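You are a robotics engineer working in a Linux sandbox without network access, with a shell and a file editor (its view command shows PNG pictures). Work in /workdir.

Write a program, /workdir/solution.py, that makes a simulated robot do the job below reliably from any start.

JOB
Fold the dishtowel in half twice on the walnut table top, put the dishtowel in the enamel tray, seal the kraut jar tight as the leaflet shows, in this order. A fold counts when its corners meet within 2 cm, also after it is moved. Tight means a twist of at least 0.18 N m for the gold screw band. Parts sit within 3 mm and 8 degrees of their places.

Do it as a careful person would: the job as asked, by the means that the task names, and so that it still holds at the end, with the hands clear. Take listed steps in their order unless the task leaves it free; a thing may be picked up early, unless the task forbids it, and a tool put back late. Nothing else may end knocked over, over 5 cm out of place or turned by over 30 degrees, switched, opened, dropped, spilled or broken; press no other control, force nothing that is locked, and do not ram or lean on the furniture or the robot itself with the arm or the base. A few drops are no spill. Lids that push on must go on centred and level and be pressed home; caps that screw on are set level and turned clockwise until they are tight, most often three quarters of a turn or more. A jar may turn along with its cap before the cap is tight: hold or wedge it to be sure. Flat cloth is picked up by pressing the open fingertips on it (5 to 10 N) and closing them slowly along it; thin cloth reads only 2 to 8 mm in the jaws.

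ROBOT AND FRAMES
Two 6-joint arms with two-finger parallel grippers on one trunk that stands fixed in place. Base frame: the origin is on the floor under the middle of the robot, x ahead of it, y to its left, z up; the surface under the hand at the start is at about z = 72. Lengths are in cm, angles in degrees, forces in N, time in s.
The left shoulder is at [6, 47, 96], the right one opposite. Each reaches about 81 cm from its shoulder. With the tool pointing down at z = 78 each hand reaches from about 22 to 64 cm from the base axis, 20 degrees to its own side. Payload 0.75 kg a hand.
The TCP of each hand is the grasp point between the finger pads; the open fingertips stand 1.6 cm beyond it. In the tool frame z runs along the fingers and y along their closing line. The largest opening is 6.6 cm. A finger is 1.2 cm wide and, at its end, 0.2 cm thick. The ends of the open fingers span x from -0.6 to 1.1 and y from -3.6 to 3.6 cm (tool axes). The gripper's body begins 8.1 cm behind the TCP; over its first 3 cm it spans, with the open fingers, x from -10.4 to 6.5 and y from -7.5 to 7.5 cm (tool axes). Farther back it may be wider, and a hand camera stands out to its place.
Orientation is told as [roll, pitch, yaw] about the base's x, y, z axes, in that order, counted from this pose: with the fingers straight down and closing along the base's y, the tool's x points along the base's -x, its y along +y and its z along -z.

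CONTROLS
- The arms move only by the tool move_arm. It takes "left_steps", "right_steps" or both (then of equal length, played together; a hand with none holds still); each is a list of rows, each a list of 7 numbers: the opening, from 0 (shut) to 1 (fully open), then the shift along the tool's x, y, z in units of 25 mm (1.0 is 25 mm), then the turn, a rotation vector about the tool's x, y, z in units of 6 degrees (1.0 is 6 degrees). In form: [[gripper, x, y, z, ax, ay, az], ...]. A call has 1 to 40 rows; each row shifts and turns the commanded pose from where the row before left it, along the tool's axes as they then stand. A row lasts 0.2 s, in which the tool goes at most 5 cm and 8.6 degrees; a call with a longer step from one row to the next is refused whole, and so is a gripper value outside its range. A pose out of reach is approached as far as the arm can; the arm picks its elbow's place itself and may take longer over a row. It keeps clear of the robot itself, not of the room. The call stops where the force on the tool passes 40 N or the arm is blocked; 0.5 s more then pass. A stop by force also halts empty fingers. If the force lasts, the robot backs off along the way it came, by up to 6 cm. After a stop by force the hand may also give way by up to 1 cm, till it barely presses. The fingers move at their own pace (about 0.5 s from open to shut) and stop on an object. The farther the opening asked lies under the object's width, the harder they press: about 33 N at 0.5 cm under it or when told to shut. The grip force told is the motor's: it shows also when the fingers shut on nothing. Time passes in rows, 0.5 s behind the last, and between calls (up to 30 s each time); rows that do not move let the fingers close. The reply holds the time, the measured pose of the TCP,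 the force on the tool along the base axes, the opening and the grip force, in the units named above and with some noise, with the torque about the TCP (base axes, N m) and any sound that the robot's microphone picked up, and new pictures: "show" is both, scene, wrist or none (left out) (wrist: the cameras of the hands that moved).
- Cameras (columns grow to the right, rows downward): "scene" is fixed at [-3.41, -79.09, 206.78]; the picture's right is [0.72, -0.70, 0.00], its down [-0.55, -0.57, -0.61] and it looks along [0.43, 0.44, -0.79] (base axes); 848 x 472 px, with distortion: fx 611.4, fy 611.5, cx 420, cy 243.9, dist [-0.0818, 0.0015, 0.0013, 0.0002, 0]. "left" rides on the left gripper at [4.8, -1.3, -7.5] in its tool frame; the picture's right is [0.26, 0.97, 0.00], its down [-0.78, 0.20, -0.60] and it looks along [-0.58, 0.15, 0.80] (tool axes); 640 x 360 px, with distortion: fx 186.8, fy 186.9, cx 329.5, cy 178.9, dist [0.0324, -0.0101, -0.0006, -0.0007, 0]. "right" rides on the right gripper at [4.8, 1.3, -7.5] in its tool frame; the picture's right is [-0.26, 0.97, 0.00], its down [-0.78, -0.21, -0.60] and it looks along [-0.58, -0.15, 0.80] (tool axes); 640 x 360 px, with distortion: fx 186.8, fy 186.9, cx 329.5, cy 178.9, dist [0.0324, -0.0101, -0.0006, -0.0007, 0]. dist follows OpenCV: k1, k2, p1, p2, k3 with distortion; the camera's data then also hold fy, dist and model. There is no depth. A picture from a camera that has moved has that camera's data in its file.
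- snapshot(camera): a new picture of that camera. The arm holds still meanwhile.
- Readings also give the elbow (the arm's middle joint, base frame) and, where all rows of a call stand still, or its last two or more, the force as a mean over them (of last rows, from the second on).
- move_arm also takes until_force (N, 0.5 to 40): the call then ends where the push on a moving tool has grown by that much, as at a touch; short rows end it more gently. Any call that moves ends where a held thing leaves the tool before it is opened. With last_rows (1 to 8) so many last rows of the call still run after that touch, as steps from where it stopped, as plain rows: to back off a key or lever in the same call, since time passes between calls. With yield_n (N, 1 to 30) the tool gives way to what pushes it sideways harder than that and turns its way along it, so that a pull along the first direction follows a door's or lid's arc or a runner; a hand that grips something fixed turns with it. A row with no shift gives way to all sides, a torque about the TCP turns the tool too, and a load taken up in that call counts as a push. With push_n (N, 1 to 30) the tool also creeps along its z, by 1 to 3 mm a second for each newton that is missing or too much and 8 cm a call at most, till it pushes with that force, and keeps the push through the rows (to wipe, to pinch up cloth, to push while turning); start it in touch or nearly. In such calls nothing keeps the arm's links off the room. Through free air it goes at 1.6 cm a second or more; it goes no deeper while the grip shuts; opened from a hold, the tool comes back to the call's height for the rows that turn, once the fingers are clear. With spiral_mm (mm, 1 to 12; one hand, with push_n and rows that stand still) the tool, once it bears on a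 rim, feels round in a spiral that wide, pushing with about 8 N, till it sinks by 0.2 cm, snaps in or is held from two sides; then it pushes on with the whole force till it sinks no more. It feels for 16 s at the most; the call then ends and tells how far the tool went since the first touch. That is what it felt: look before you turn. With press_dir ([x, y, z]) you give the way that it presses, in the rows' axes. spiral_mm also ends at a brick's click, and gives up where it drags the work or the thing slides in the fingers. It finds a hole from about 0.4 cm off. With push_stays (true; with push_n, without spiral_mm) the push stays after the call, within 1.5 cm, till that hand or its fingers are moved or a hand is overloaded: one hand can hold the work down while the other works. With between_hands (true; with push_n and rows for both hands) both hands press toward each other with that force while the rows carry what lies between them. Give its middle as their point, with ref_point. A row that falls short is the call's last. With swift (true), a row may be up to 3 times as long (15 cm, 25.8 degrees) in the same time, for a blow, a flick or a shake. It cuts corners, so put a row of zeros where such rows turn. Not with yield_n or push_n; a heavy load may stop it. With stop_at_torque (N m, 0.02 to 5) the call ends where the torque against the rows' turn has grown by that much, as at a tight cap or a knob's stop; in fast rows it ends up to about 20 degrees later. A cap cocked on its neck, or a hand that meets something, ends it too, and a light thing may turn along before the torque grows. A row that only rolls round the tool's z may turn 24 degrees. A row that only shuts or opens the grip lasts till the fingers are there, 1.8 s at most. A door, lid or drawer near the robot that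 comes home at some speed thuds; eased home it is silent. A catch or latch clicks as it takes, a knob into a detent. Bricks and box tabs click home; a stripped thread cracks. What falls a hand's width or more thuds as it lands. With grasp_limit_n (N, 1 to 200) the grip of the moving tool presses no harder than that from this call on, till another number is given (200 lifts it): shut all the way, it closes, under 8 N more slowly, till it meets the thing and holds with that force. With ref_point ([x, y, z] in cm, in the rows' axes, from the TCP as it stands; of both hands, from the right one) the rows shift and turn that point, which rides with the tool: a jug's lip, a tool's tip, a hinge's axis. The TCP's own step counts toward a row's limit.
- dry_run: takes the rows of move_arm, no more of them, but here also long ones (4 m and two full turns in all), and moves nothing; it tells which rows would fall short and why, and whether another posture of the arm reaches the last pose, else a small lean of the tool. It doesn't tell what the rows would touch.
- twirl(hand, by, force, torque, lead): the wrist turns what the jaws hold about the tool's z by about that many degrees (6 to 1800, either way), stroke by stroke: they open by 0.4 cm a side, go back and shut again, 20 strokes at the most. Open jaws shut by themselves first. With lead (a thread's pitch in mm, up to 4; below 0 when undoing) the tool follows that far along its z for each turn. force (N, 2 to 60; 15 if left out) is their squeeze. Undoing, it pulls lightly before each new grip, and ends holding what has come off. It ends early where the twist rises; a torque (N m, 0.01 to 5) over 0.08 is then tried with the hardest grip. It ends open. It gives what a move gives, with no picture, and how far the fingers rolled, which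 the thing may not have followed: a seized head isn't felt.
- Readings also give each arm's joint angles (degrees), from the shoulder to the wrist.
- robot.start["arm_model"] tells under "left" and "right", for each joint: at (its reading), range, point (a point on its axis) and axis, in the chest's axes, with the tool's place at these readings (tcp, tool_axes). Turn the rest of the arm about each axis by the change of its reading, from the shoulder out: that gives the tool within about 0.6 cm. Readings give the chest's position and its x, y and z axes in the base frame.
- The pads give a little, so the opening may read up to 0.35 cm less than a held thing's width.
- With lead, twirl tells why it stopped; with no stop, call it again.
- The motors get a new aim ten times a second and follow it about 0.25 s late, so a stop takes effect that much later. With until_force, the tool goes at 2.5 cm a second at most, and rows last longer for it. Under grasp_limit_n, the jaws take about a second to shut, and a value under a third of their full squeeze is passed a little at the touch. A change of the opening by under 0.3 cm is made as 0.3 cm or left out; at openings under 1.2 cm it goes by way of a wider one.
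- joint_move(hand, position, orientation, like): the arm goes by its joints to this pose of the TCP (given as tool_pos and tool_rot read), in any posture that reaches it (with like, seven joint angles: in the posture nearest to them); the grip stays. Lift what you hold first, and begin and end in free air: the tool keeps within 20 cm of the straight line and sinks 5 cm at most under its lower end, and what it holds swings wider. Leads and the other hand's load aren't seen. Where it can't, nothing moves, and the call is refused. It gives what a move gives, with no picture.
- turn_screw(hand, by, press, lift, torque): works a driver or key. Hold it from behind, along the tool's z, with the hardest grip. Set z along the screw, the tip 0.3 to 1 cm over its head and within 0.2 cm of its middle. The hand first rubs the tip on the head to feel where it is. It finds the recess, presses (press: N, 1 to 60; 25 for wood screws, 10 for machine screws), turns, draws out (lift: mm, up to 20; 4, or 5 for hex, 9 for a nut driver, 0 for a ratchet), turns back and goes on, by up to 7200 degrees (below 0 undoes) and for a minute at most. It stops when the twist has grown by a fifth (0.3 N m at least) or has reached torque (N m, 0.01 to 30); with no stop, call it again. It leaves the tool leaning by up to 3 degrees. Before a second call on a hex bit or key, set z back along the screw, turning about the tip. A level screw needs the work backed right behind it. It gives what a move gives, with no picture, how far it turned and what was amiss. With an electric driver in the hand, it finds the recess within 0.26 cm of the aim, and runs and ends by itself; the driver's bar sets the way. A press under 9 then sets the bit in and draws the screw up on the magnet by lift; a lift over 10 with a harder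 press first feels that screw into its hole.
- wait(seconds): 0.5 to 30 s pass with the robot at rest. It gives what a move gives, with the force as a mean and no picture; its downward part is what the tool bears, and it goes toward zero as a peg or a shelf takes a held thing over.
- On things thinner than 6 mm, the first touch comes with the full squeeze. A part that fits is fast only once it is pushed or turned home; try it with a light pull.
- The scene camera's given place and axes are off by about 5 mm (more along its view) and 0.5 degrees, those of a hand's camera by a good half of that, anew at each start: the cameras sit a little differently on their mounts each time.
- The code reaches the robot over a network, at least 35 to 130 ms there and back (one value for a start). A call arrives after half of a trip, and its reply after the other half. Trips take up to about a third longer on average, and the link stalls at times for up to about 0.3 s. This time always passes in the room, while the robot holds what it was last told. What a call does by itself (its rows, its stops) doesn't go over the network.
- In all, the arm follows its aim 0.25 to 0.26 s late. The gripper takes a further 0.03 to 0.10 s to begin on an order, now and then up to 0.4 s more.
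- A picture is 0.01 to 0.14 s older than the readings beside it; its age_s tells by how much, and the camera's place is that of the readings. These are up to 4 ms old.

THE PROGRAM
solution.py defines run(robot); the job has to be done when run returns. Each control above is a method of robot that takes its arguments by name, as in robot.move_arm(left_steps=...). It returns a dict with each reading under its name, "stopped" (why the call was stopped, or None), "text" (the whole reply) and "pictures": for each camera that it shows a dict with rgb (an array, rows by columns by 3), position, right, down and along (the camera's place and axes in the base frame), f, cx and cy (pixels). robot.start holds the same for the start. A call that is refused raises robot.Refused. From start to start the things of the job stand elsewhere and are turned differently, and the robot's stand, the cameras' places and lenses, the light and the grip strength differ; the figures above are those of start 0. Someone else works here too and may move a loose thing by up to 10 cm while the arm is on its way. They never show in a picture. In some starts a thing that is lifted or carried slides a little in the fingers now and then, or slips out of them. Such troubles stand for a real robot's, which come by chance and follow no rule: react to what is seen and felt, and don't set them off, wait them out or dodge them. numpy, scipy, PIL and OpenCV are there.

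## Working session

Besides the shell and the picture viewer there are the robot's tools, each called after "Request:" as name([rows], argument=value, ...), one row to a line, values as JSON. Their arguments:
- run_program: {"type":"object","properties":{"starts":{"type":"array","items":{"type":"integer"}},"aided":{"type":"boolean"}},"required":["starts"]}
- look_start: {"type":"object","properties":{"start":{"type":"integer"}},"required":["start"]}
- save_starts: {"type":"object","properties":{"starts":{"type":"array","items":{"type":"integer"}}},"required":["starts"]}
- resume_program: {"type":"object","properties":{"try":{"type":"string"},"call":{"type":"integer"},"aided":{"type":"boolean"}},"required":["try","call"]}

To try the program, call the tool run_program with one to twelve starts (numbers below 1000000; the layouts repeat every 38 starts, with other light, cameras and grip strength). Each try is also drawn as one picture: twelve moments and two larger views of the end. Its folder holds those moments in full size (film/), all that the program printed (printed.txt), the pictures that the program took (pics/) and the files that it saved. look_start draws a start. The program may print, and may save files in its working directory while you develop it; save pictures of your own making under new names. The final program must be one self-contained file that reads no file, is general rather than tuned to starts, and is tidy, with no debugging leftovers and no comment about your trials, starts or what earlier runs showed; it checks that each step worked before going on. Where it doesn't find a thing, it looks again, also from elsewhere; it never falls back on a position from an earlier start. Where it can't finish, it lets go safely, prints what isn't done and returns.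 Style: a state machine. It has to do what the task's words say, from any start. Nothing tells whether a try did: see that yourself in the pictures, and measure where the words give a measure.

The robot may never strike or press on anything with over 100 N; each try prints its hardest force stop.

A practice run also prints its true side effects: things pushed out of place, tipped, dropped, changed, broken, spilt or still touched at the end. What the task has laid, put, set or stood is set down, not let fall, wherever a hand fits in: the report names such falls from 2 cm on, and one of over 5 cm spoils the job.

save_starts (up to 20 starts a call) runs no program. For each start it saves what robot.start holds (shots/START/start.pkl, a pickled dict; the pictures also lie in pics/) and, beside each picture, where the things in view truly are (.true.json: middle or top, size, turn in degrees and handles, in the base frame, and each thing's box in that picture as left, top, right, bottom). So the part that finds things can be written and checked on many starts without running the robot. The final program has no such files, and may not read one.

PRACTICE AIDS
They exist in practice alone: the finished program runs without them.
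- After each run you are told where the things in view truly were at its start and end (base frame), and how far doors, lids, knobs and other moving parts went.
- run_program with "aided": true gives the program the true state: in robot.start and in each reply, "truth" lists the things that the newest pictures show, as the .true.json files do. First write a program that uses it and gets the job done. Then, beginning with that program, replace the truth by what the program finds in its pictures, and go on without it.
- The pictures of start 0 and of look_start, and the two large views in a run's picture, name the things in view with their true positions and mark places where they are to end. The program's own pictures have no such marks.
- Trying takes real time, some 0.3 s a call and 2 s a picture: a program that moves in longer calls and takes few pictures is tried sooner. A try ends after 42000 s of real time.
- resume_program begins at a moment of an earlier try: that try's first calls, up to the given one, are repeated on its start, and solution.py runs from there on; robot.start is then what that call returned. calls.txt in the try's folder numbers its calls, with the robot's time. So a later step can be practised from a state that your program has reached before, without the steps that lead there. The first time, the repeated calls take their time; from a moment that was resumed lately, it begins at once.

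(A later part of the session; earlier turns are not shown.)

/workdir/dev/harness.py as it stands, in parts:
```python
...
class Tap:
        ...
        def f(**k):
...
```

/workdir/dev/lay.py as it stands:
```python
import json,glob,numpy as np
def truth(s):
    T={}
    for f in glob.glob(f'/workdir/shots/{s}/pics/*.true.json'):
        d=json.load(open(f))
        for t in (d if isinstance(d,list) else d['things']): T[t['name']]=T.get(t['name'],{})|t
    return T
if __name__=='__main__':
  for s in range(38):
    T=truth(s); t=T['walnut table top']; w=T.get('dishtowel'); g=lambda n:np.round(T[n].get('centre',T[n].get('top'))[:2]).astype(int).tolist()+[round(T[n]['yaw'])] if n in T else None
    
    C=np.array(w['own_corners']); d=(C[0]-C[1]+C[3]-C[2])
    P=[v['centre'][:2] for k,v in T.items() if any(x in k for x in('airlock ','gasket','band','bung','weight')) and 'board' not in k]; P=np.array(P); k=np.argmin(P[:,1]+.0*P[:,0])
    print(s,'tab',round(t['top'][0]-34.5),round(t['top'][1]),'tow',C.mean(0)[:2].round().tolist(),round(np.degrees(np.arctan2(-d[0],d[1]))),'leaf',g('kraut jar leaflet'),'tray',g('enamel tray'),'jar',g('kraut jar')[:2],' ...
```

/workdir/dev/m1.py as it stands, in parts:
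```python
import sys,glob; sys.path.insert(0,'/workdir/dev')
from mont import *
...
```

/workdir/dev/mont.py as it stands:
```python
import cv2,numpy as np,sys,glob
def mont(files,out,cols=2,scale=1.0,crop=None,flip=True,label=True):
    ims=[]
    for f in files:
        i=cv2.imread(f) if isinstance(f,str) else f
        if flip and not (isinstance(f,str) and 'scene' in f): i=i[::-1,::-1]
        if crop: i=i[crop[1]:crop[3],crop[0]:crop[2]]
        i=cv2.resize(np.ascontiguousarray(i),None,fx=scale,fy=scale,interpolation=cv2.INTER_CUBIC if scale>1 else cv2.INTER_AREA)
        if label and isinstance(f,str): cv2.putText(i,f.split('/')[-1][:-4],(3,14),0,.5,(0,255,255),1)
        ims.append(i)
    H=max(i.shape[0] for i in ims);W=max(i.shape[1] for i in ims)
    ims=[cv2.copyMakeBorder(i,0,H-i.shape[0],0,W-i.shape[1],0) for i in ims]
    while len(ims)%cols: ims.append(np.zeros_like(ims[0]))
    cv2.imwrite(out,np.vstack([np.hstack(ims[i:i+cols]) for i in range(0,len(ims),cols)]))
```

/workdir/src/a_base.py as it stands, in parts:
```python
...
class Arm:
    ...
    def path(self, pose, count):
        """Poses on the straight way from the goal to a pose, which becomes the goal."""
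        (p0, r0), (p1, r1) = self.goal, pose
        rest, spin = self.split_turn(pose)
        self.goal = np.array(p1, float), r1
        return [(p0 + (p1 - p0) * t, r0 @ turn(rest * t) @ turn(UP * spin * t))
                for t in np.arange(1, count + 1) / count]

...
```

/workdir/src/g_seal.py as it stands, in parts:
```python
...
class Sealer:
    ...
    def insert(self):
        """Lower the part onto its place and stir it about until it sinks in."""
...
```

```bash
cd /workdir && for d in runs/024_start*; do echo "== $d"; grep -E "^\[1 |end2|taken|end3" -A1 $d/log.txt | grep -vE "^--|jobs|STOP" | cut -c1-210 | sed 's/\[\([0-9]*\) t[0-9]*\]//' ; done | head -110
```

```text
== runs/024_start0
 ('B', 'a', 5, 'corner') 29.5
 dragged l[32.1, 9.1, 77.8] w1.51 r[32.1, -17.3, 77.7] w1.51 | [[28.1, 16.3, 72.1], [28.0, -23.9, 72.1], [57.7, -25.0, 72.1], [57.8, 15.3, 72.1]] 72.2
== runs/024_start10
 ('B', 'c', 0, 'mid') 24.5
 dragged l[30.3, 6.8, 77.6] w1.52 r[30.5, -20.0, 77.5] w1.52 | [[26.3, 13.8, 72.1], [26.4, -26.5, 72.1], [56.1, -27.4, 72.1], [56.0, 12.9, 72.1]] 72.2
 end2 l[29.2, 6.5, 83.5] w6.59 r[29.4, -9.9, 83.6] w6.55 | [[48.4, 4.3, 72.2], [48.9, 3.3, 72.2], [33.9, 5.1, 72.1], [34.5, 3.0, 72.2]] 77.1
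 [14.  15.1  1.1  2.2 14.5 14.4] [[27.2, 6.4, 72.8], [41.1, -6.9, 73.5], [48.9, 3.3, 72.2], [35.6, 16.2, 72.1]]
 taken l[33.8, 22.2, 92.9] w6.59 r[32.6, 9.4, 75.7] w0.26 | [[48.0, 4.8, 72.2], [48.3, 4.3, 72.1], [33.2, 5.4, 72.1], [33.9, 3.3, 72.2]] 76.8
 up l[33.8, 22.3, 92.9] w6.59 r[39.6, 2.7, 96.1] w0.26 | [[41.6, 1.4, 74.0], [43.3, 5.4, 76.8], [44.3, 5.9, 75.7], [37.9, 6.6, 76.1]] 96.3
 end3 l[33.8, 22.2, 93.1] w6.59 r[43.0, -52.3, 87.5] w6.59 | [[62.4, -44.0, 73.5], [55.8, -39.5, 72.7], [56.0, -37.9, 72.5], [54.4, -46.1, 72.5]] 75.9
 [8.3 1.6 8.  8.4 8.9 6.7] [[38.8, -46.8, 72.5], [44.2, -58.8, 74.4], [61.7, -55.4, 74.0], [56.0, -37.9, 72.5]]
== runs/024_start11
 ('B', 'b', 8, 'corner') 19.5
 high l[59.6, 6.9, 93.7] w0.24 r[59.4, -12.4, 93.2] w0.22 | [[59.9, 14.0, 76.9], [59.7, 8.5, 74.0], [61.4, -15.5, 73.0], [62.3, -14.4, 72.8]] 94.5
 end2 l[29.3, 6.8, 83.0] w6.58 r[29.4, -9.9, 83.0] w6.6 | [[47.5, 5.7, 72.4], [48.3, 7.2, 72.1], [35.5, 10.3, 72.1], [40.5, 0.9, 72.3]] 76.6
 [ 8.5 13.2  1.7 10.6 12.9 10. ] [[29.1, 9.2, 74.6], [35.2, -4.8, 72.3], [48.3, 7.2, 72.1], [41.9, 16.4, 74.3]]
 taken l[33.7, 22.1, 92.8] w6.58 r[31.4, 8.4, 75.2] w0.26 | [[47.2, 5.5, 72.9], [48.3, 7.1, 72.1], [35.4, 10.6, 72.1], [40.2, 1.0, 72.3]] 76.3
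 drag [-0.98  0.22  0.  ] [-0.45 -0.89 -0.  ] 75.82201706139233 [ 63.08 -23.68   0.  ] [ 49.46 -50.41   0.  ]
 end3 l[33.7, 22.0, 93.0] w6.58 r[49.4, -50.2, 87.0] w6.6 | [[52.1, -34.4, 73.6], [52.5, -29.6, 75.8], [49.3, -29.3, 76.1], [58.5, -37.5, 72.5]] 76.2
 [ 7.2  3.2  5.3 12.8  6.3 10.5] [[39.6, -40.8, 72.8], [51.6, -52.8, 74.5], [61.6, -47.9, 72.8], [49.3, -29.3, 76.1]]
== runs/024_start13
 ('A', 'a', 7, 'corner') 19.5
 high l[55.7, 12.0, 88.0] w0.21 r[55.7, -18.4, 88.0] w0.21 | [[56.8, 17.3, 73.8], [56.8, -22.3, 73.5], [57.3, -23.6, 73.9], [59.2, 15.6, 74.3]] 88.3
== runs/024_start14
 ('A', 'c', 0, 'corner') 24.5
 high l[49.2, 12.1, 88.7] w0.18 r[49.0, -18.5, 88.3] w0.22 | [[50.7, 17.5, 74.5], [50.0, -21.9, 73.7], [50.6, -23.4, 74.2], [53.4, 15.8, 75.1]] 89.0
 end2 l[29.4, 4.9, 83.8] w6.59 r[29.5, -8.0, 82.8] w6.59 | [[49.2, 5.3, 72.1], [43.2, 7.1, 72.1], [44.3, -7.5, 72.1], [50.7, -5.9, 72.1]] 76.3
 [11.3 14.6  6.3  6.6 13.7 15. ] [[28.3, -7.8, 73.4], [50.7, -5.9, 72.1], [51.8, 10.2, 72.1], [29.1, 6.2, 74.6]]
 taken l[34.1, 22.0, 93.1] w6.59 r[31.0, -6.8, 75.2] w0.22 | [[49.2, 5.3, 72.1], [43.2, 7.0, 72.1], [43.9, -7.7, 72.1], [49.8, -7.0, 72.1]] 76.2
 drag [-0.93 -0.38  0.  ] [-0.98 -0.19 -0.  ] -11.146720620071022 [ 73.63 -34.18   0.  ] [ 44.18 -39.91   0.  ]
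 end3 l[34.1, 22.0, 93.2] w6.59 r[43.9, -39.6, 86.9] w6.59 | [[63.0, -12.7, 72.1], [56.8, -20.7, 72.1], [59.4, -36.9, 72.5], [63.5, -36.9, 72.5]] 77.0
 [24.2 16.4 10.1  4.1 24.5 17.5] [[50.3, -11.9, 72.3], [43.3, -39.9, 74.1], [63.5, -36.9, 72.5], [62.7, -11.0, 72.1]]
== runs/024_start2
 ('B', 'c', 0, 'corner') 24.5
 dragged l[31.1, 7.6, 77.7] w1.5 r[29.9, -18.7, 77.3] w1.47 | [[27.5, 15.0, 72.1], [25.3, -25.2, 72.1], [54.9, -27.7, 72.1], [57.0, 12.5, 72.1]] 72.2
== runs/024_start3
 ('A', 'a', 5, 'mid') 24.5
 high l[53.8, 13.3, 88.3] w0.19 r[53.9, -17.0, 88.3] w0.19 | [[54.3, 18.8, 73.9], [53.9, -20.7, 73.9], [56.0, -22.2, 74.4], [57.3, 17.2, 74.6]] 88.7
== runs/024_start4
 ('A', 'b', 4, 'corner') 24.5
 high l[53.0, 13.5, 88.3] w0.21 r[52.8, -17.0, 88.3] w0.21 | [[53.9, 18.7, 73.6], [54.2, -20.7, 73.5], [54.7, -22.4, 73.9], [56.1, 17.0, 74.0]] 88.3
 end2 l[29.6, 4.6, 83.8] w6.57 r[29.5, -7.8, 83.1] w6.55 | [[48.8, -9.6, 72.1], [44.8, -9.1, 72.2], [44.6, -8.3, 72.1], [46.4, -9.4, 72.4]] 74.2
 [2.4 0.8 4.  2.1 4.4 1.6] [[26.4, -7.6, 72.5], [48.8, -9.6, 72.1], [48.1, 5.0, 72.5], [28.7, 6.7, 73.9]]
 taken l[34.3, 21.9, 93.5] w6.57 r[30.5, 5.0, 75.1] w0.32 | [[45.7, -7.2, 72.1], [42.7, -7.7, 72.3], [42.6, -7.0, 72.1], [43.4, -6.8, 72.6]] 76.5
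 drag [-0.74  0.67  0.  ] [ 0.8 -0.6  0. ] 185.1590812273598 [ 37.53 -25.96   0.  ] [ 61.49 -44.02   0.  ]
 end3 l[34.3, 21.9, 93.5] w6.57 r[61.4, -44.0, 87.2] w6.59 | [[45.3, -31.3, 72.5], [48.1, -31.3, 72.6], [48.1, -31.8, 72.5], [48.4, -31.4, 73.0]] 75.5
 [3.1 0.5 2.8 0.7 2.8 0.5] [[46.4, -45.9, 73.3], [63.4, -47.1, 73.9], [66.1, -32.8, 74.2], [45.3, -31.3, 72.5]]
== runs/024_start5
 ('A', 'c', 0, 'mid') 24.5
 high l[49.0, 13.2, 88.1] w0.2 r[48.7, -17.1, 87.9] w0.2 | [[50.3, 18.6, 73.0], [49.9, -21.3, 73.1], [52.0, -22.9, 74.3], [52.2, 16.8, 73.4]] 87.9
 end2 l[29.6, 4.7, 83.0] w6.6 r[29.2, -8.2, 84.4] w6.6 | [[45.0, 12.9, 72.3], [41.1, -21.0, 72.2], [49.3, -3.3, 73.2], [46.5, -4.0, 75.1]] 79.7
 [17.2 19.5 34.1  3.5 16.8 18.1] [[29.6, -7.9, 73.3], [41.1, -21.0, 72.2], [49.3, -3.3, 73.2], [45.0, 12.9, 72.3]]
    pinch(rig,{R:(p,A)},6.4,6,.3); cl('taken',rig); hh=18.; dphi=wrap(bearing(-ax)-bearing(d)); B=turn(UP*dphi)@A; end=t-ax*8
    ~~~~~^^^^^^^^^^^^^^^^^^^^^^^^
== runs/024_start6
 ('A', 'b', 6, 'mid') 24.5
 high l[54.7, 12.1, 88.3] w0.2 r[54.8, -18.2, 88.3] w0.2 | [[55.5, 17.6, 73.7], [55.3, -22.1, 73.5], [57.0, -23.5, 73.9], [57.5, 16.2, 74.2]] 88.3
 end2 l[29.5, 4.6, 84.1] w6.6 r[29.2, -8.1, 82.9] w6.6 | [[50.2, -7.7, 72.1], [45.8, -7.7, 72.1], [45.2, -6.8, 72.1], [46.0, -10.1, 72.1]] 75.2
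 [4.8 1.1 4.4 3.4 5.1 2.4] [[26.8, -7.6, 73.9], [50.2, -7.7, 72.1], [48.2, 4.7, 72.1], [28.9, 6.8, 73.9]]
 taken l[34.1, 22.1, 93.1] w6.6 r[29.6, -0.7, 75.3] w0.28 | [[48.1, -7.5, 72.1], [44.7, -7.4, 72.1], [44.1, -6.5, 72.1], [43.0, -9.9, 72.1]] 76.2
 up l[34.1, 22.1, 93.1] w6.6 r[39.4, -2.0, 95.8] w0.28 | [[39.6, -5.3, 74.2], [38.0, -6.4, 75.6], [38.2, -4.8, 74.9], [39.9, -7.8, 78.7]] 96.7
 end3 l[34.1, 22.1, 93.0] w6.6 r[35.7, -44.9, 87.2] w6.58 | [[56.1, -46.2, 72.5], [53.7, -48.1, 72.5], [53.7, -46.0, 72.5], [52.1, -49.6, 72.6]] 76.3
 [5.3 2.1 3.1 3.9 2.4 2.2] [[32.5, -37.6, 73.3], [34.3, -51.7, 72.5], [56.1, -46.2, 72.5], [51.1, -34.7, 74.7]]
== runs/024_start7
 ('B', 'a', 7, 'mid') 24.5
 dragged l[30.6, 11.2, 77.5] w1.48 r[30.1, -15.6, 77.5] w1.52 | [[26.6, 18.9, 72.1], [25.7, -21.3, 72.1], [55.3, -23.0, 72.1], [56.3, 17.2, 72.1]] 72.2
 end2 l[29.4, 6.6, 83.6] w6.59 r[29.2, -10.4, 82.6] w6.59 | [[40.9, -11.9, 72.4], [42.7, -10.6, 72.2], [41.4, -12.8, 72.1], [38.4, -12.7, 72.1]] 75.7
 [2.6 2.6 2.2 3.  1.1 4.8] [[26.2, -10.2, 72.2], [41.4, -12.8, 72.1], [43.4, 6.5, 72.1], [29.1, 6.7, 73.1]]
 taken l[34.0, 21.9, 93.3] w6.59 r[35.4, 5.0, 75.4] w0.27 | [[41.3, -8.8, 72.5], [42.2, -9.0, 72.2], [40.8, -11.0, 72.1], [38.0, -10.7, 72.1]] 76.5
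 up l[34.0, 21.9, 93.3] w6.59 r[33.6, -4.9, 95.9] w0.27 | [[38.8, -6.7, 79.9], [39.4, -6.2, 78.9], [33.7, -7.1, 72.1], [25.5, -7.9, 72.4]] 96.9
 end3 l[34.0, 21.9, 93.3] w6.59 r[42.8, -35.8, 87.5] w6.59 | [[57.9, -35.5, 72.7], [58.5, -34.9, 72.6], [51.7, -41.9, 72.5], [58.9, -47.9, 72.5]] 77.2
 [12.4  9.8  0.9  9.4  8.9 13. ] [[40.7, -40.5, 73.7], [58.9, -47.9, 72.5], [58.5, -34.9, 72.6], [39.7, -31.0, 72.5]]
== runs/024_start8
 ('B', 'b', 6, 'mid') 24.5
 dragged l[30.7, 5.6, 77.7] w1.51 r[30.6, -20.8, 77.6] w1.51 | [[26.9, 12.9, 72.1], [26.2, -27.4, 72.1], [55.9, -28.6, 72.1], [56.2, 11.3, 72.1]] 72.4
 end2 l[29.6, 6.3, 82.9] w6.6 r[29.3, -10.2, 82.8] w6.6 | [[45.3, 11.9, 73.1], [44.1, 10.9, 72.1], [45.6, -18.1, 72.1], [46.0, -17.8, 72.1]] 74.3
 [29.7 29.   1.9  0.5 30.  28.8] [[25.5, 8.9, 73.6], [26.3, -18.7, 73.5], [46.0, -17.8, 72.1], [45.3, 11.9, 73.1]]
 taken l[34.4, 21.8, 93.6] w6.6 r[36.1, -16.4, 75.0] w0.26 | [[45.4, 10.4, 72.2], [44.2, 10.1, 72.1], [45.6, -19.4, 72.1], [45.0, -19.3, 72.3]] 74.9
 up l[34.4, 21.8, 93.7] w6.6 r[35.6, -6.4, 95.3] w0.27 | [[46.8, 3.7, 72.1], [44.2, 10.1, 72.1], [45.3, -19.3, 73.4], [36.1, -11.1, 88.8]] 95.2
 end3 l[34.5, 21.8, 93.7] w6.6 r[44.5, -47.4, 87.1] w6.6 | [[68.5, -37.2, 74.5], [52.8, -19.7, 72.4], [67.0, -43.0, 73.7], [49.3, -48.4, 73.1]] 79.6
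 [22.3 27.3 23.6 18.5  6.  28.9] [[43.4, -51.0, 72.7], [53.3, -52.7, 73.0], [68.5, -37.2, 74.5], [52.8, -19.7, 72.4]]
```

```bash
cd /workdir && python - <<'E'
import sys; sys.path.insert(0,'/workdir/dev')
from mont import *
import pickle,glob
out=[]
for s,ns in ((4,(37,39)),(18,(43,44)),(14,None),(3,(42,44)),(7,None),(13,None)):
    fs=sorted(glob.glob(f'/workdir/runs/025_start{s}/pics/*_right.png'))
    import os
    solo=[f for f in fs if not os.path.exists(f.replace('right','scene'))]
    print(s,[f[-13:-10] for f in solo])
    out+=solo[:2]
mont(out[:12],'/workdir/v/a.png',3,2.0,crop=(170,90,490,340))
E
```

```text
4 ['037', '039', '047', '053', '058', '065', '067', '068', '082', '083', '084', '085']
18 ['043', '044', '046', '047', '053', '061', '062', '069', '077', '081', '083', '084']
14 ['039', '041', '042', '044', '049', '057', '058', '066', '072', '078', '079', '080']
3 ['042', '044', '045', '046', '050', '058', '059', '060', '061']
7 ['043', '045', '046', '048', '053', '061', '062', '063', '064']
13 []
```

View /workdir/v/a.png

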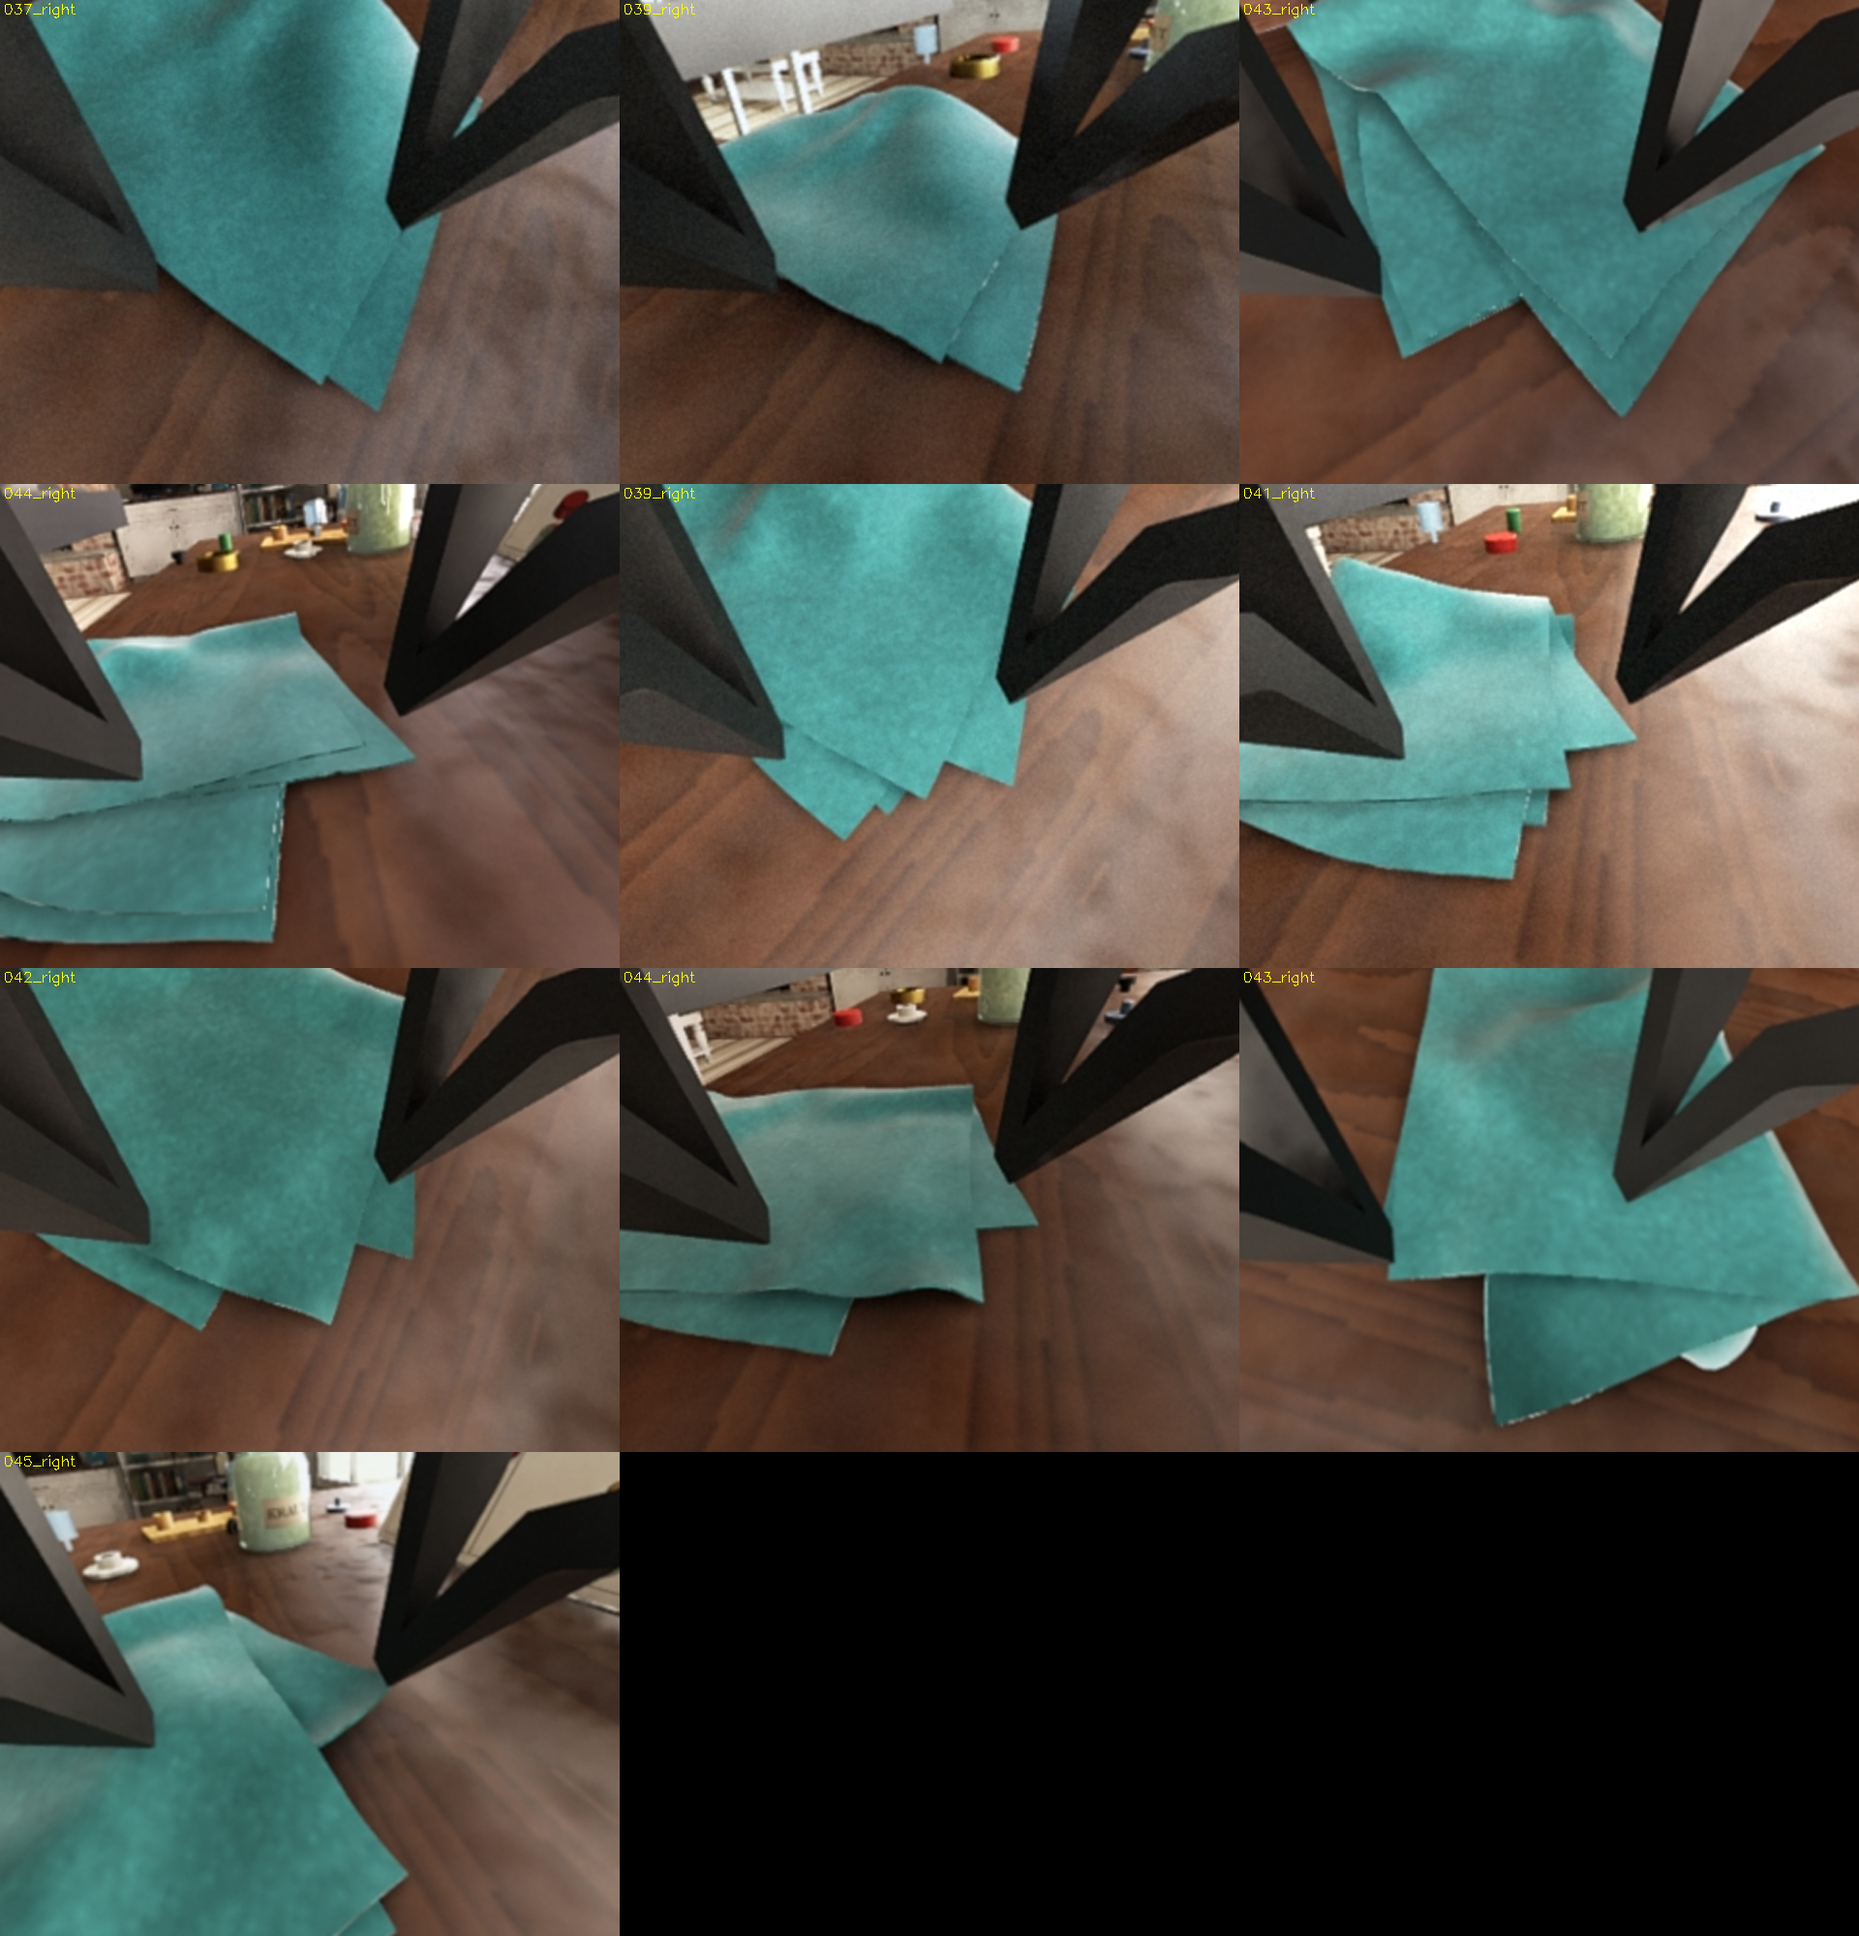

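```bash
cd /workdir
cat dev/mockc.py; sed -n 1,75p src/f_hand.py; python dev/lay.py | head -42
```

```text
import sys; sys.argv,arg=sys.argv[:1],sys.argv[1]
from mock import *
def install(F,kind):
    T=F.T['dishtowel']; F.bodies={'jar':Body('jar',[0,0,0])}; F.hold=None
    ma=Fake.move_arm
    def cl(tag,rig):
        t=S.TAP.T['dishtowel']; L,R=rig.arms; m=(S.tip(L)+S.tip(R))/2; W,H=(14,20) if kind=='A' else (19.2,15)
        P=lambda *xy:[[m[0]+x,m[1]+y,72.1] for x,y in xy]
        if tag=='dragged': C=np.array(t['own_corners']); t['own_corners']=(C+[m[0]+10.5-C[:,0].mean(),m[1]-C[:,1].mean(),0]).tolist()
        if tag=='end1': t['own_corners']=P((W-1.5,H),(W-1.5,-H),(W-1.5,-H),(W-1.5,H)); t['corners']=P((W-1.5,H),(W-1.5,-H),(-1.5,-H),(-1.5,H))
        if tag=='pulled':
            D=S.PLAN[S.START][2]
            for k in('own_corners','corners'): C=np.array(t[k]); C[:,0]-=D; C[:,1]-=np.sign(C[:,1]-C[:,1].mean())*2; t[k]=C.tolist()
        if tag=='end2': w=7.4 if kind=='A' else 10; t['own_corners']=P(*[(H-3,w*S.sg)]*4); t['corners']=P((H-3,w),(H-3,-w),(-2,-w),(-2,w))
        if tag=='clamped': S.sg=np.sign(S.tip(L)[0]-S.tip(R)[0])
        if tag=='end2': t['own_corners'][0][0]+=2
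        if tag=='end3': T=S.TAP.tray; C=np.array(t['own_corners']); t['own_corners']=(C-C.mean(0)+np.array(T)+[9,-7,0]).tolist()
        S.log(tag,[a.pose[0].round() for a in rig.arms])
    S.cl=cl
def move_arm(s,show=None,**k):
    moved=[a for a in s.arms if a.name+'_steps' in k]; n=len(k[moved[0].name+'_steps'])
    for i in range(n):
        for a in moved:
            row=k[a.name+'_steps'][i]; p,R=a.command; a.command=p+R@np.array(row[1:4])*2.5,R@turn(np.array(row[4:])*6); q=a.inverse(*a.command,a.q); a.q=q; a.width=max(row[0]*JAWS,.3)
            if np.any(q<a.limits[:,0])or np.any(q>a.limits[:,1]) or norm(a.forward(q)[0]-a.command[0])>.1: s.bad.append((len(S.TAP.log),a.name,q.round(),a.command[0].round()))
        sc=Scene(); sc.boxes={}; sc.mind_hand(s.arms[0].command); P=hand_points(1.)[0]@s.arms[1].command[1].T+s.arms[1].command[0]; g=sc.gaps(P).min()+1.5
        if g<s.minroom[0]: s.minroom=(float(round(g,1)),len(S.TAP.log),[(a.command[0].round(1).tolist(),round(angle(a.command[1][:,2],-UP))) for a in s.arms],hand_points(1.)[0][sc.gaps(P).argmin()].round(1).tolist())
    for a in moved: b=getattr(S.TAP.rig,a.name); a.q=b.joints_for(*b.goal,a.q)
    s.t+=.2*n+.6; r=s.reply([a.name for a in moved] if show else ()); return r
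Fake.move_arm=move_arm
for n in eval(arg):
    F=setup(n); S.START=n; S.LOGF=open(f'/tmp/mock{n}.txt','w'); S.TAP=S.Tap(F); install(F,S.PLAN[n][0])
    try: S.experiment(S.TAP); o='ok'
    except Exception as e: S.log(traceback.format_exc()); o=repr(e)
    S.LOGF.close(); L=open(f'/tmp/mock{n}.txt').read()
    print(n,S.PLAN[n],o,'t%.0f'%F.t,'gap',F.minroom,'bad',len(F.bad),F.bad[:1],'noreach',L.count('NO REACH'),flush=True)


# ---------------------------------------------------------------- handling the round things

GRIPS = {       # radius, the stretch of the body's height that the fingertips may take, and the force
    "jar": (2.55, 10.2, 11.2, 200), "weight": (0.475, 0.95, 2.0, 20), "gasket": (2.55, 0.13, 0.4, 14),
    "lid": (1.19, 1.1, 2.0, 20), "band": (2.88, 0.5, 1.5, 200), "bung": (1.1, 1.15, 1.6, 12),
    "chamber": (1.6, 2.0, 3.6, 16), "bell": (0.95, 2.2, 2.7, 10), "cap": (1.9, 0.4, 1.2, 14),
}
OVERVIEW = ((33, 18), (31, 36), (35, 53), (52, 53), (66, 47), (49, 35), (64, 28), (50, 16))


def grip_opening(name):
    return min(2 * GRIPS[name][0] + 1.4, JAWS)


def nominal_load(name, slant):
    """A body in the frame of a tool that grips it at this angle to its axis."""
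    _, low, high, _ = GRIPS[name]
    axis = UP @ tool_axes(0, slant)
    height = (low + high) / 2 + ((high - low) / 2 - 0.62 * abs(axis[0])) * axis[2]
    beyond = (UP - axis * axis[2]) * 0.55 / max(abs(axis[0]), 0.5)
    return Body(name, FINGER * UP - beyond - axis * height, axis)


def bringing(load, target, axes):
    """The tool pose, turned as little as can be from these axes, that has its load at a target."""
    axes = swing(axes @ load.axis, target.axis) @ axes
    return target.foot - axes @ load.foot, axes


class Handler:
    """Moves the hands among the things, and the round things with the left hand."""

    def __init__(self, rig, scene):
        self.rig, self.scene, self.arm = rig, scene, rig.left
        self.load = None        # the body in the left hand, in the tool's frame

    def load_of(self, arm):
        return self.load if arm is self.arm else None

    def plan_for(self, arm):
        self.scene.mind_hand(next(other for other in self.rig.arms if other is not arm).goal)

    def hopping(self, way, margins, openings, load):
        """The poses of a way, raised where they would have less room than the margins."""
        lifts, steps = np.zeros(len(way)), np.arange(len(way))
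        for k in steps:
            while lifts[k] < 20:
                lack = margins[k] - min(self.scene.room(raised(way[k], lifts[k]), width, load=load) for width in openings)
                if lack <= 0:
                    break
                lifts[k] += max(lack, 0.5)
        lifts = np.max(lifts - 2.0 * np.maximum(np.abs(steps - steps[:, None]) - 1, 0), 1)
        return [raised(step, lift) for step, lift in zip(way, lifts)]

    def travel(self, arm, pose, opening=None, look=False):
        """Take a hand to a pose, over whatever is in the way."""
        self.plan_for(arm)
        start, opening = arm.goal, arm.opening if opening is None else opening
        load = self.load_of(arm)
        count = int(max(norm(pose[0] - start[0]) / 2.7, arm.turn_to(pose) / 6.4)) + 1
        way, arm.goal = [start] + arm.path(pose, count), start
        margins = [min(1.5, *(norm(p[:2] - end[:2]) / 2 + norm(turn_of(axes.T @ r)) / 12 - 0.3 for end, axes in (start, pose)))
                   for p, r in way]
        way = self.hopping(way, margins, [arm.width] if load else [arm.width, opening], load)
        for position, axes in way[1:-1]:
            position -= unit(at_height(position - arm.shoulder, 0)) * max(0, 3 - arm.stretch(position, axes))
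        way = way[int(way[0][0][2] == start[0][2]):] + [pose] * int(way[-1][0][2] > pose[0][2] + 0.01)
        plans = {arm: [(*step, opening) for step in way]}
        return self.rig.move_and_look(plans, speed=20)[0] if look else self.rig.move(plans, speed=20, still=1)

    def viewpoint(self, arm, spot, distance, steep, heading):
        """A pose that sees a spot, as near as can be to this angle from the vertical and this heading."""
        self.plan_for(arm)
0 tab 30 -3 tow [51.0, -5.0] 0 leaf None tray [62, -42, -114] jar [68, 20] part [51.0, 23.0]
1 tab 30 -3 tow [51.0, -5.0] 0 leaf None tray [59, -41, -93] jar [65, 22] part [35.0, 14.0]
2 tab 24 -8 tow [44.0, -9.0] -3 leaf None tray [51, -46, -73] jar [62, 20] part [45.0, 16.0]
3 tab 24 2 tow [46.0, 0.0] 0 leaf None tray [51, -34, -96] jar [51, 30] part [62.0, 26.0]
4 tab 24 2 tow [46.0, 0.0] 0 leaf None tray [53, -38, -89] jar [57, 26] part [35.0, 26.0]
5 tab 24 2 tow [44.0, 0.0] 3 leaf [76, 0, -83] tray None jar [53, 33] part [41.0, 24.0]
6 tab 24 -3 tow [46.0, -6.0] 3 leaf None tray [44, -44, -79] jar [60, 21] part [49.0, 20.0]
7 tab 24 2 tow [43.0, 1.0] -1 leaf None tray [50, -39, -117] jar [49, 30] part [28.0, 26.0]
8 tab 24 -8 tow [49.0, -11.0] 0 leaf None tray [54, -47, -83] jar [62, 20] part [46.0, 12.0]
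9 tab 24 2 tow [46.0, 0.0] 0 leaf None tray [54, -39, -70] jar [59, 26] part [37.0, 18.0]
10 tab 24 -8 tow [46.0, -10.0] 0 leaf None tray [50, -49, -66] jar [44, 17] part [31.0, 18.0]
11 tab 20 -3 tow [41.0, -5.0] 0 leaf [74, -1, -94] tray [53, -42, -64] jar [50, 23] part [33.0, 16.0]
12 tab 20 7 tow [41.0, 5.0] 0 leaf [67, 16, -91] tray [45, -34, -120] jar [49, 31] part [38.0, 32.0]
13 tab 20 -3 tow [41.0, -5.0] 0 leaf None tray None jar [50, 21] part [42.0, 16.0]
14 tab 24 2 tow [47.0, -1.0] 0 leaf None tray [54, -38, -117] jar [50, 29] part [38.0, 24.0]
15 tab 30 -8 tow [51.0, -10.0] 0 leaf None tray None jar [58, 15] part [47.0, 14.0]
16 tab 24 2 tow [48.0, -1.0] 0 leaf None tray None jar [55, 28] part [32.0, 25.0]
17 tab 24 2 tow [47.0, 0.0] -2 leaf [76, 4, -94] tray None jar [57, 26] part [46.0, 24.0]
18 tab 30 7 tow [53.0, 4.0] -2 leaf None tray [61, -35, -111] jar [60, 36] part [72.0, 32.0]
19 tab 24 2 tow [46.0, 0.0] 0 leaf [75, 16, -97] tray [45, -38, -113] jar [56, 26] part [32.0, 22.0]
20 tab 24 7 tow [46.0, 5.0] 0 leaf None tray [46, -32, -106] jar [59, 31] part [46.0, 31.0]
21 tab 20 -3 tow [37.0, -4.0] -4 leaf [75, 7, -87] tray [48, -38, -94] jar [57, 20] part [48.0, 18.0]
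22 tab 30 -3 tow [51.0, -5.0] 0 leaf None tray [46, -42, -101] jar [65, 26] part [44.0, 13.0]
23 tab 24 2 tow [42.0, -0.0] 1 leaf [77, 2, -84] tray [47, -37, -83] jar [59, 28] part [26.0, 24.0]
24 tab 30 2 tow [51.0, 0.0] 0 leaf None tray None jar [57, 29] part [42.0, 26.0]
25 tab 24 2 tow [43.0, -1.0] 0 leaf None tray [54, -38, -100] jar [57, 26] part [39.0, 25.0]
26 tab 24 -8 tow [46.0, -10.0] 0 leaf None tray [53, -46, -88] jar [52, 22] part [35.0, 12.0]
27 tab 24 -8 tow [46.0, -10.0] 0 leaf None tray [56, -48, -69] jar [61, 22] part [56.0, 12.0]
28 tab 30 -3 tow [51.0, -5.0] 0 leaf None tray [62, -43, -120] jar [65, 25] part [52.0, 19.0]
29 tab 20 7 tow [41.0, 5.0] 0 leaf [75, 8, -93] tray [51, -31, -100] jar [57, 34] part [34.0, 18.0]
30 tab 24 2 tow [46.0, 0.0] 0 leaf None tray [42, -37, -108] jar [53, 25] part [41.0, 22.0]
31 tab 20 -3 tow [46.0, -5.0] 3 leaf None tray [50, -42, -109] jar [49, 20] part [59.0, 14.0]
32 tab 24 -8 tow [46.0, -10.0] 0 leaf None tray [54, -48, -115] jar [60, 20] part [52.0, 9.0]
33 tab 24 2 tow [50.0, -1.0] -2 leaf None tray [59, -36, -113] jar [55, 26] part [65.0, 22.0]
34 tab 30 -8 tow [51.0, -10.0] 0 leaf None tray None jar [60, 23] part [41.0, 16.0]
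35 tab 24 -8 tow [42.0, -10.0] 1 leaf None tray [42, -46, -80] jar [54, 16] part [32.0, 13.0]
36 tab 24 2 tow [41.0, -1.0] -1 leaf [76, -2, -91] tray [55, -40, -87] jar [58, 26] part [38.0, 26.0]
37 tab 24 7 tow [46.0, 5.0] 0 leaf None tray [54, -29, -83] jar [60, 36] part [43.0, 24.0]
```

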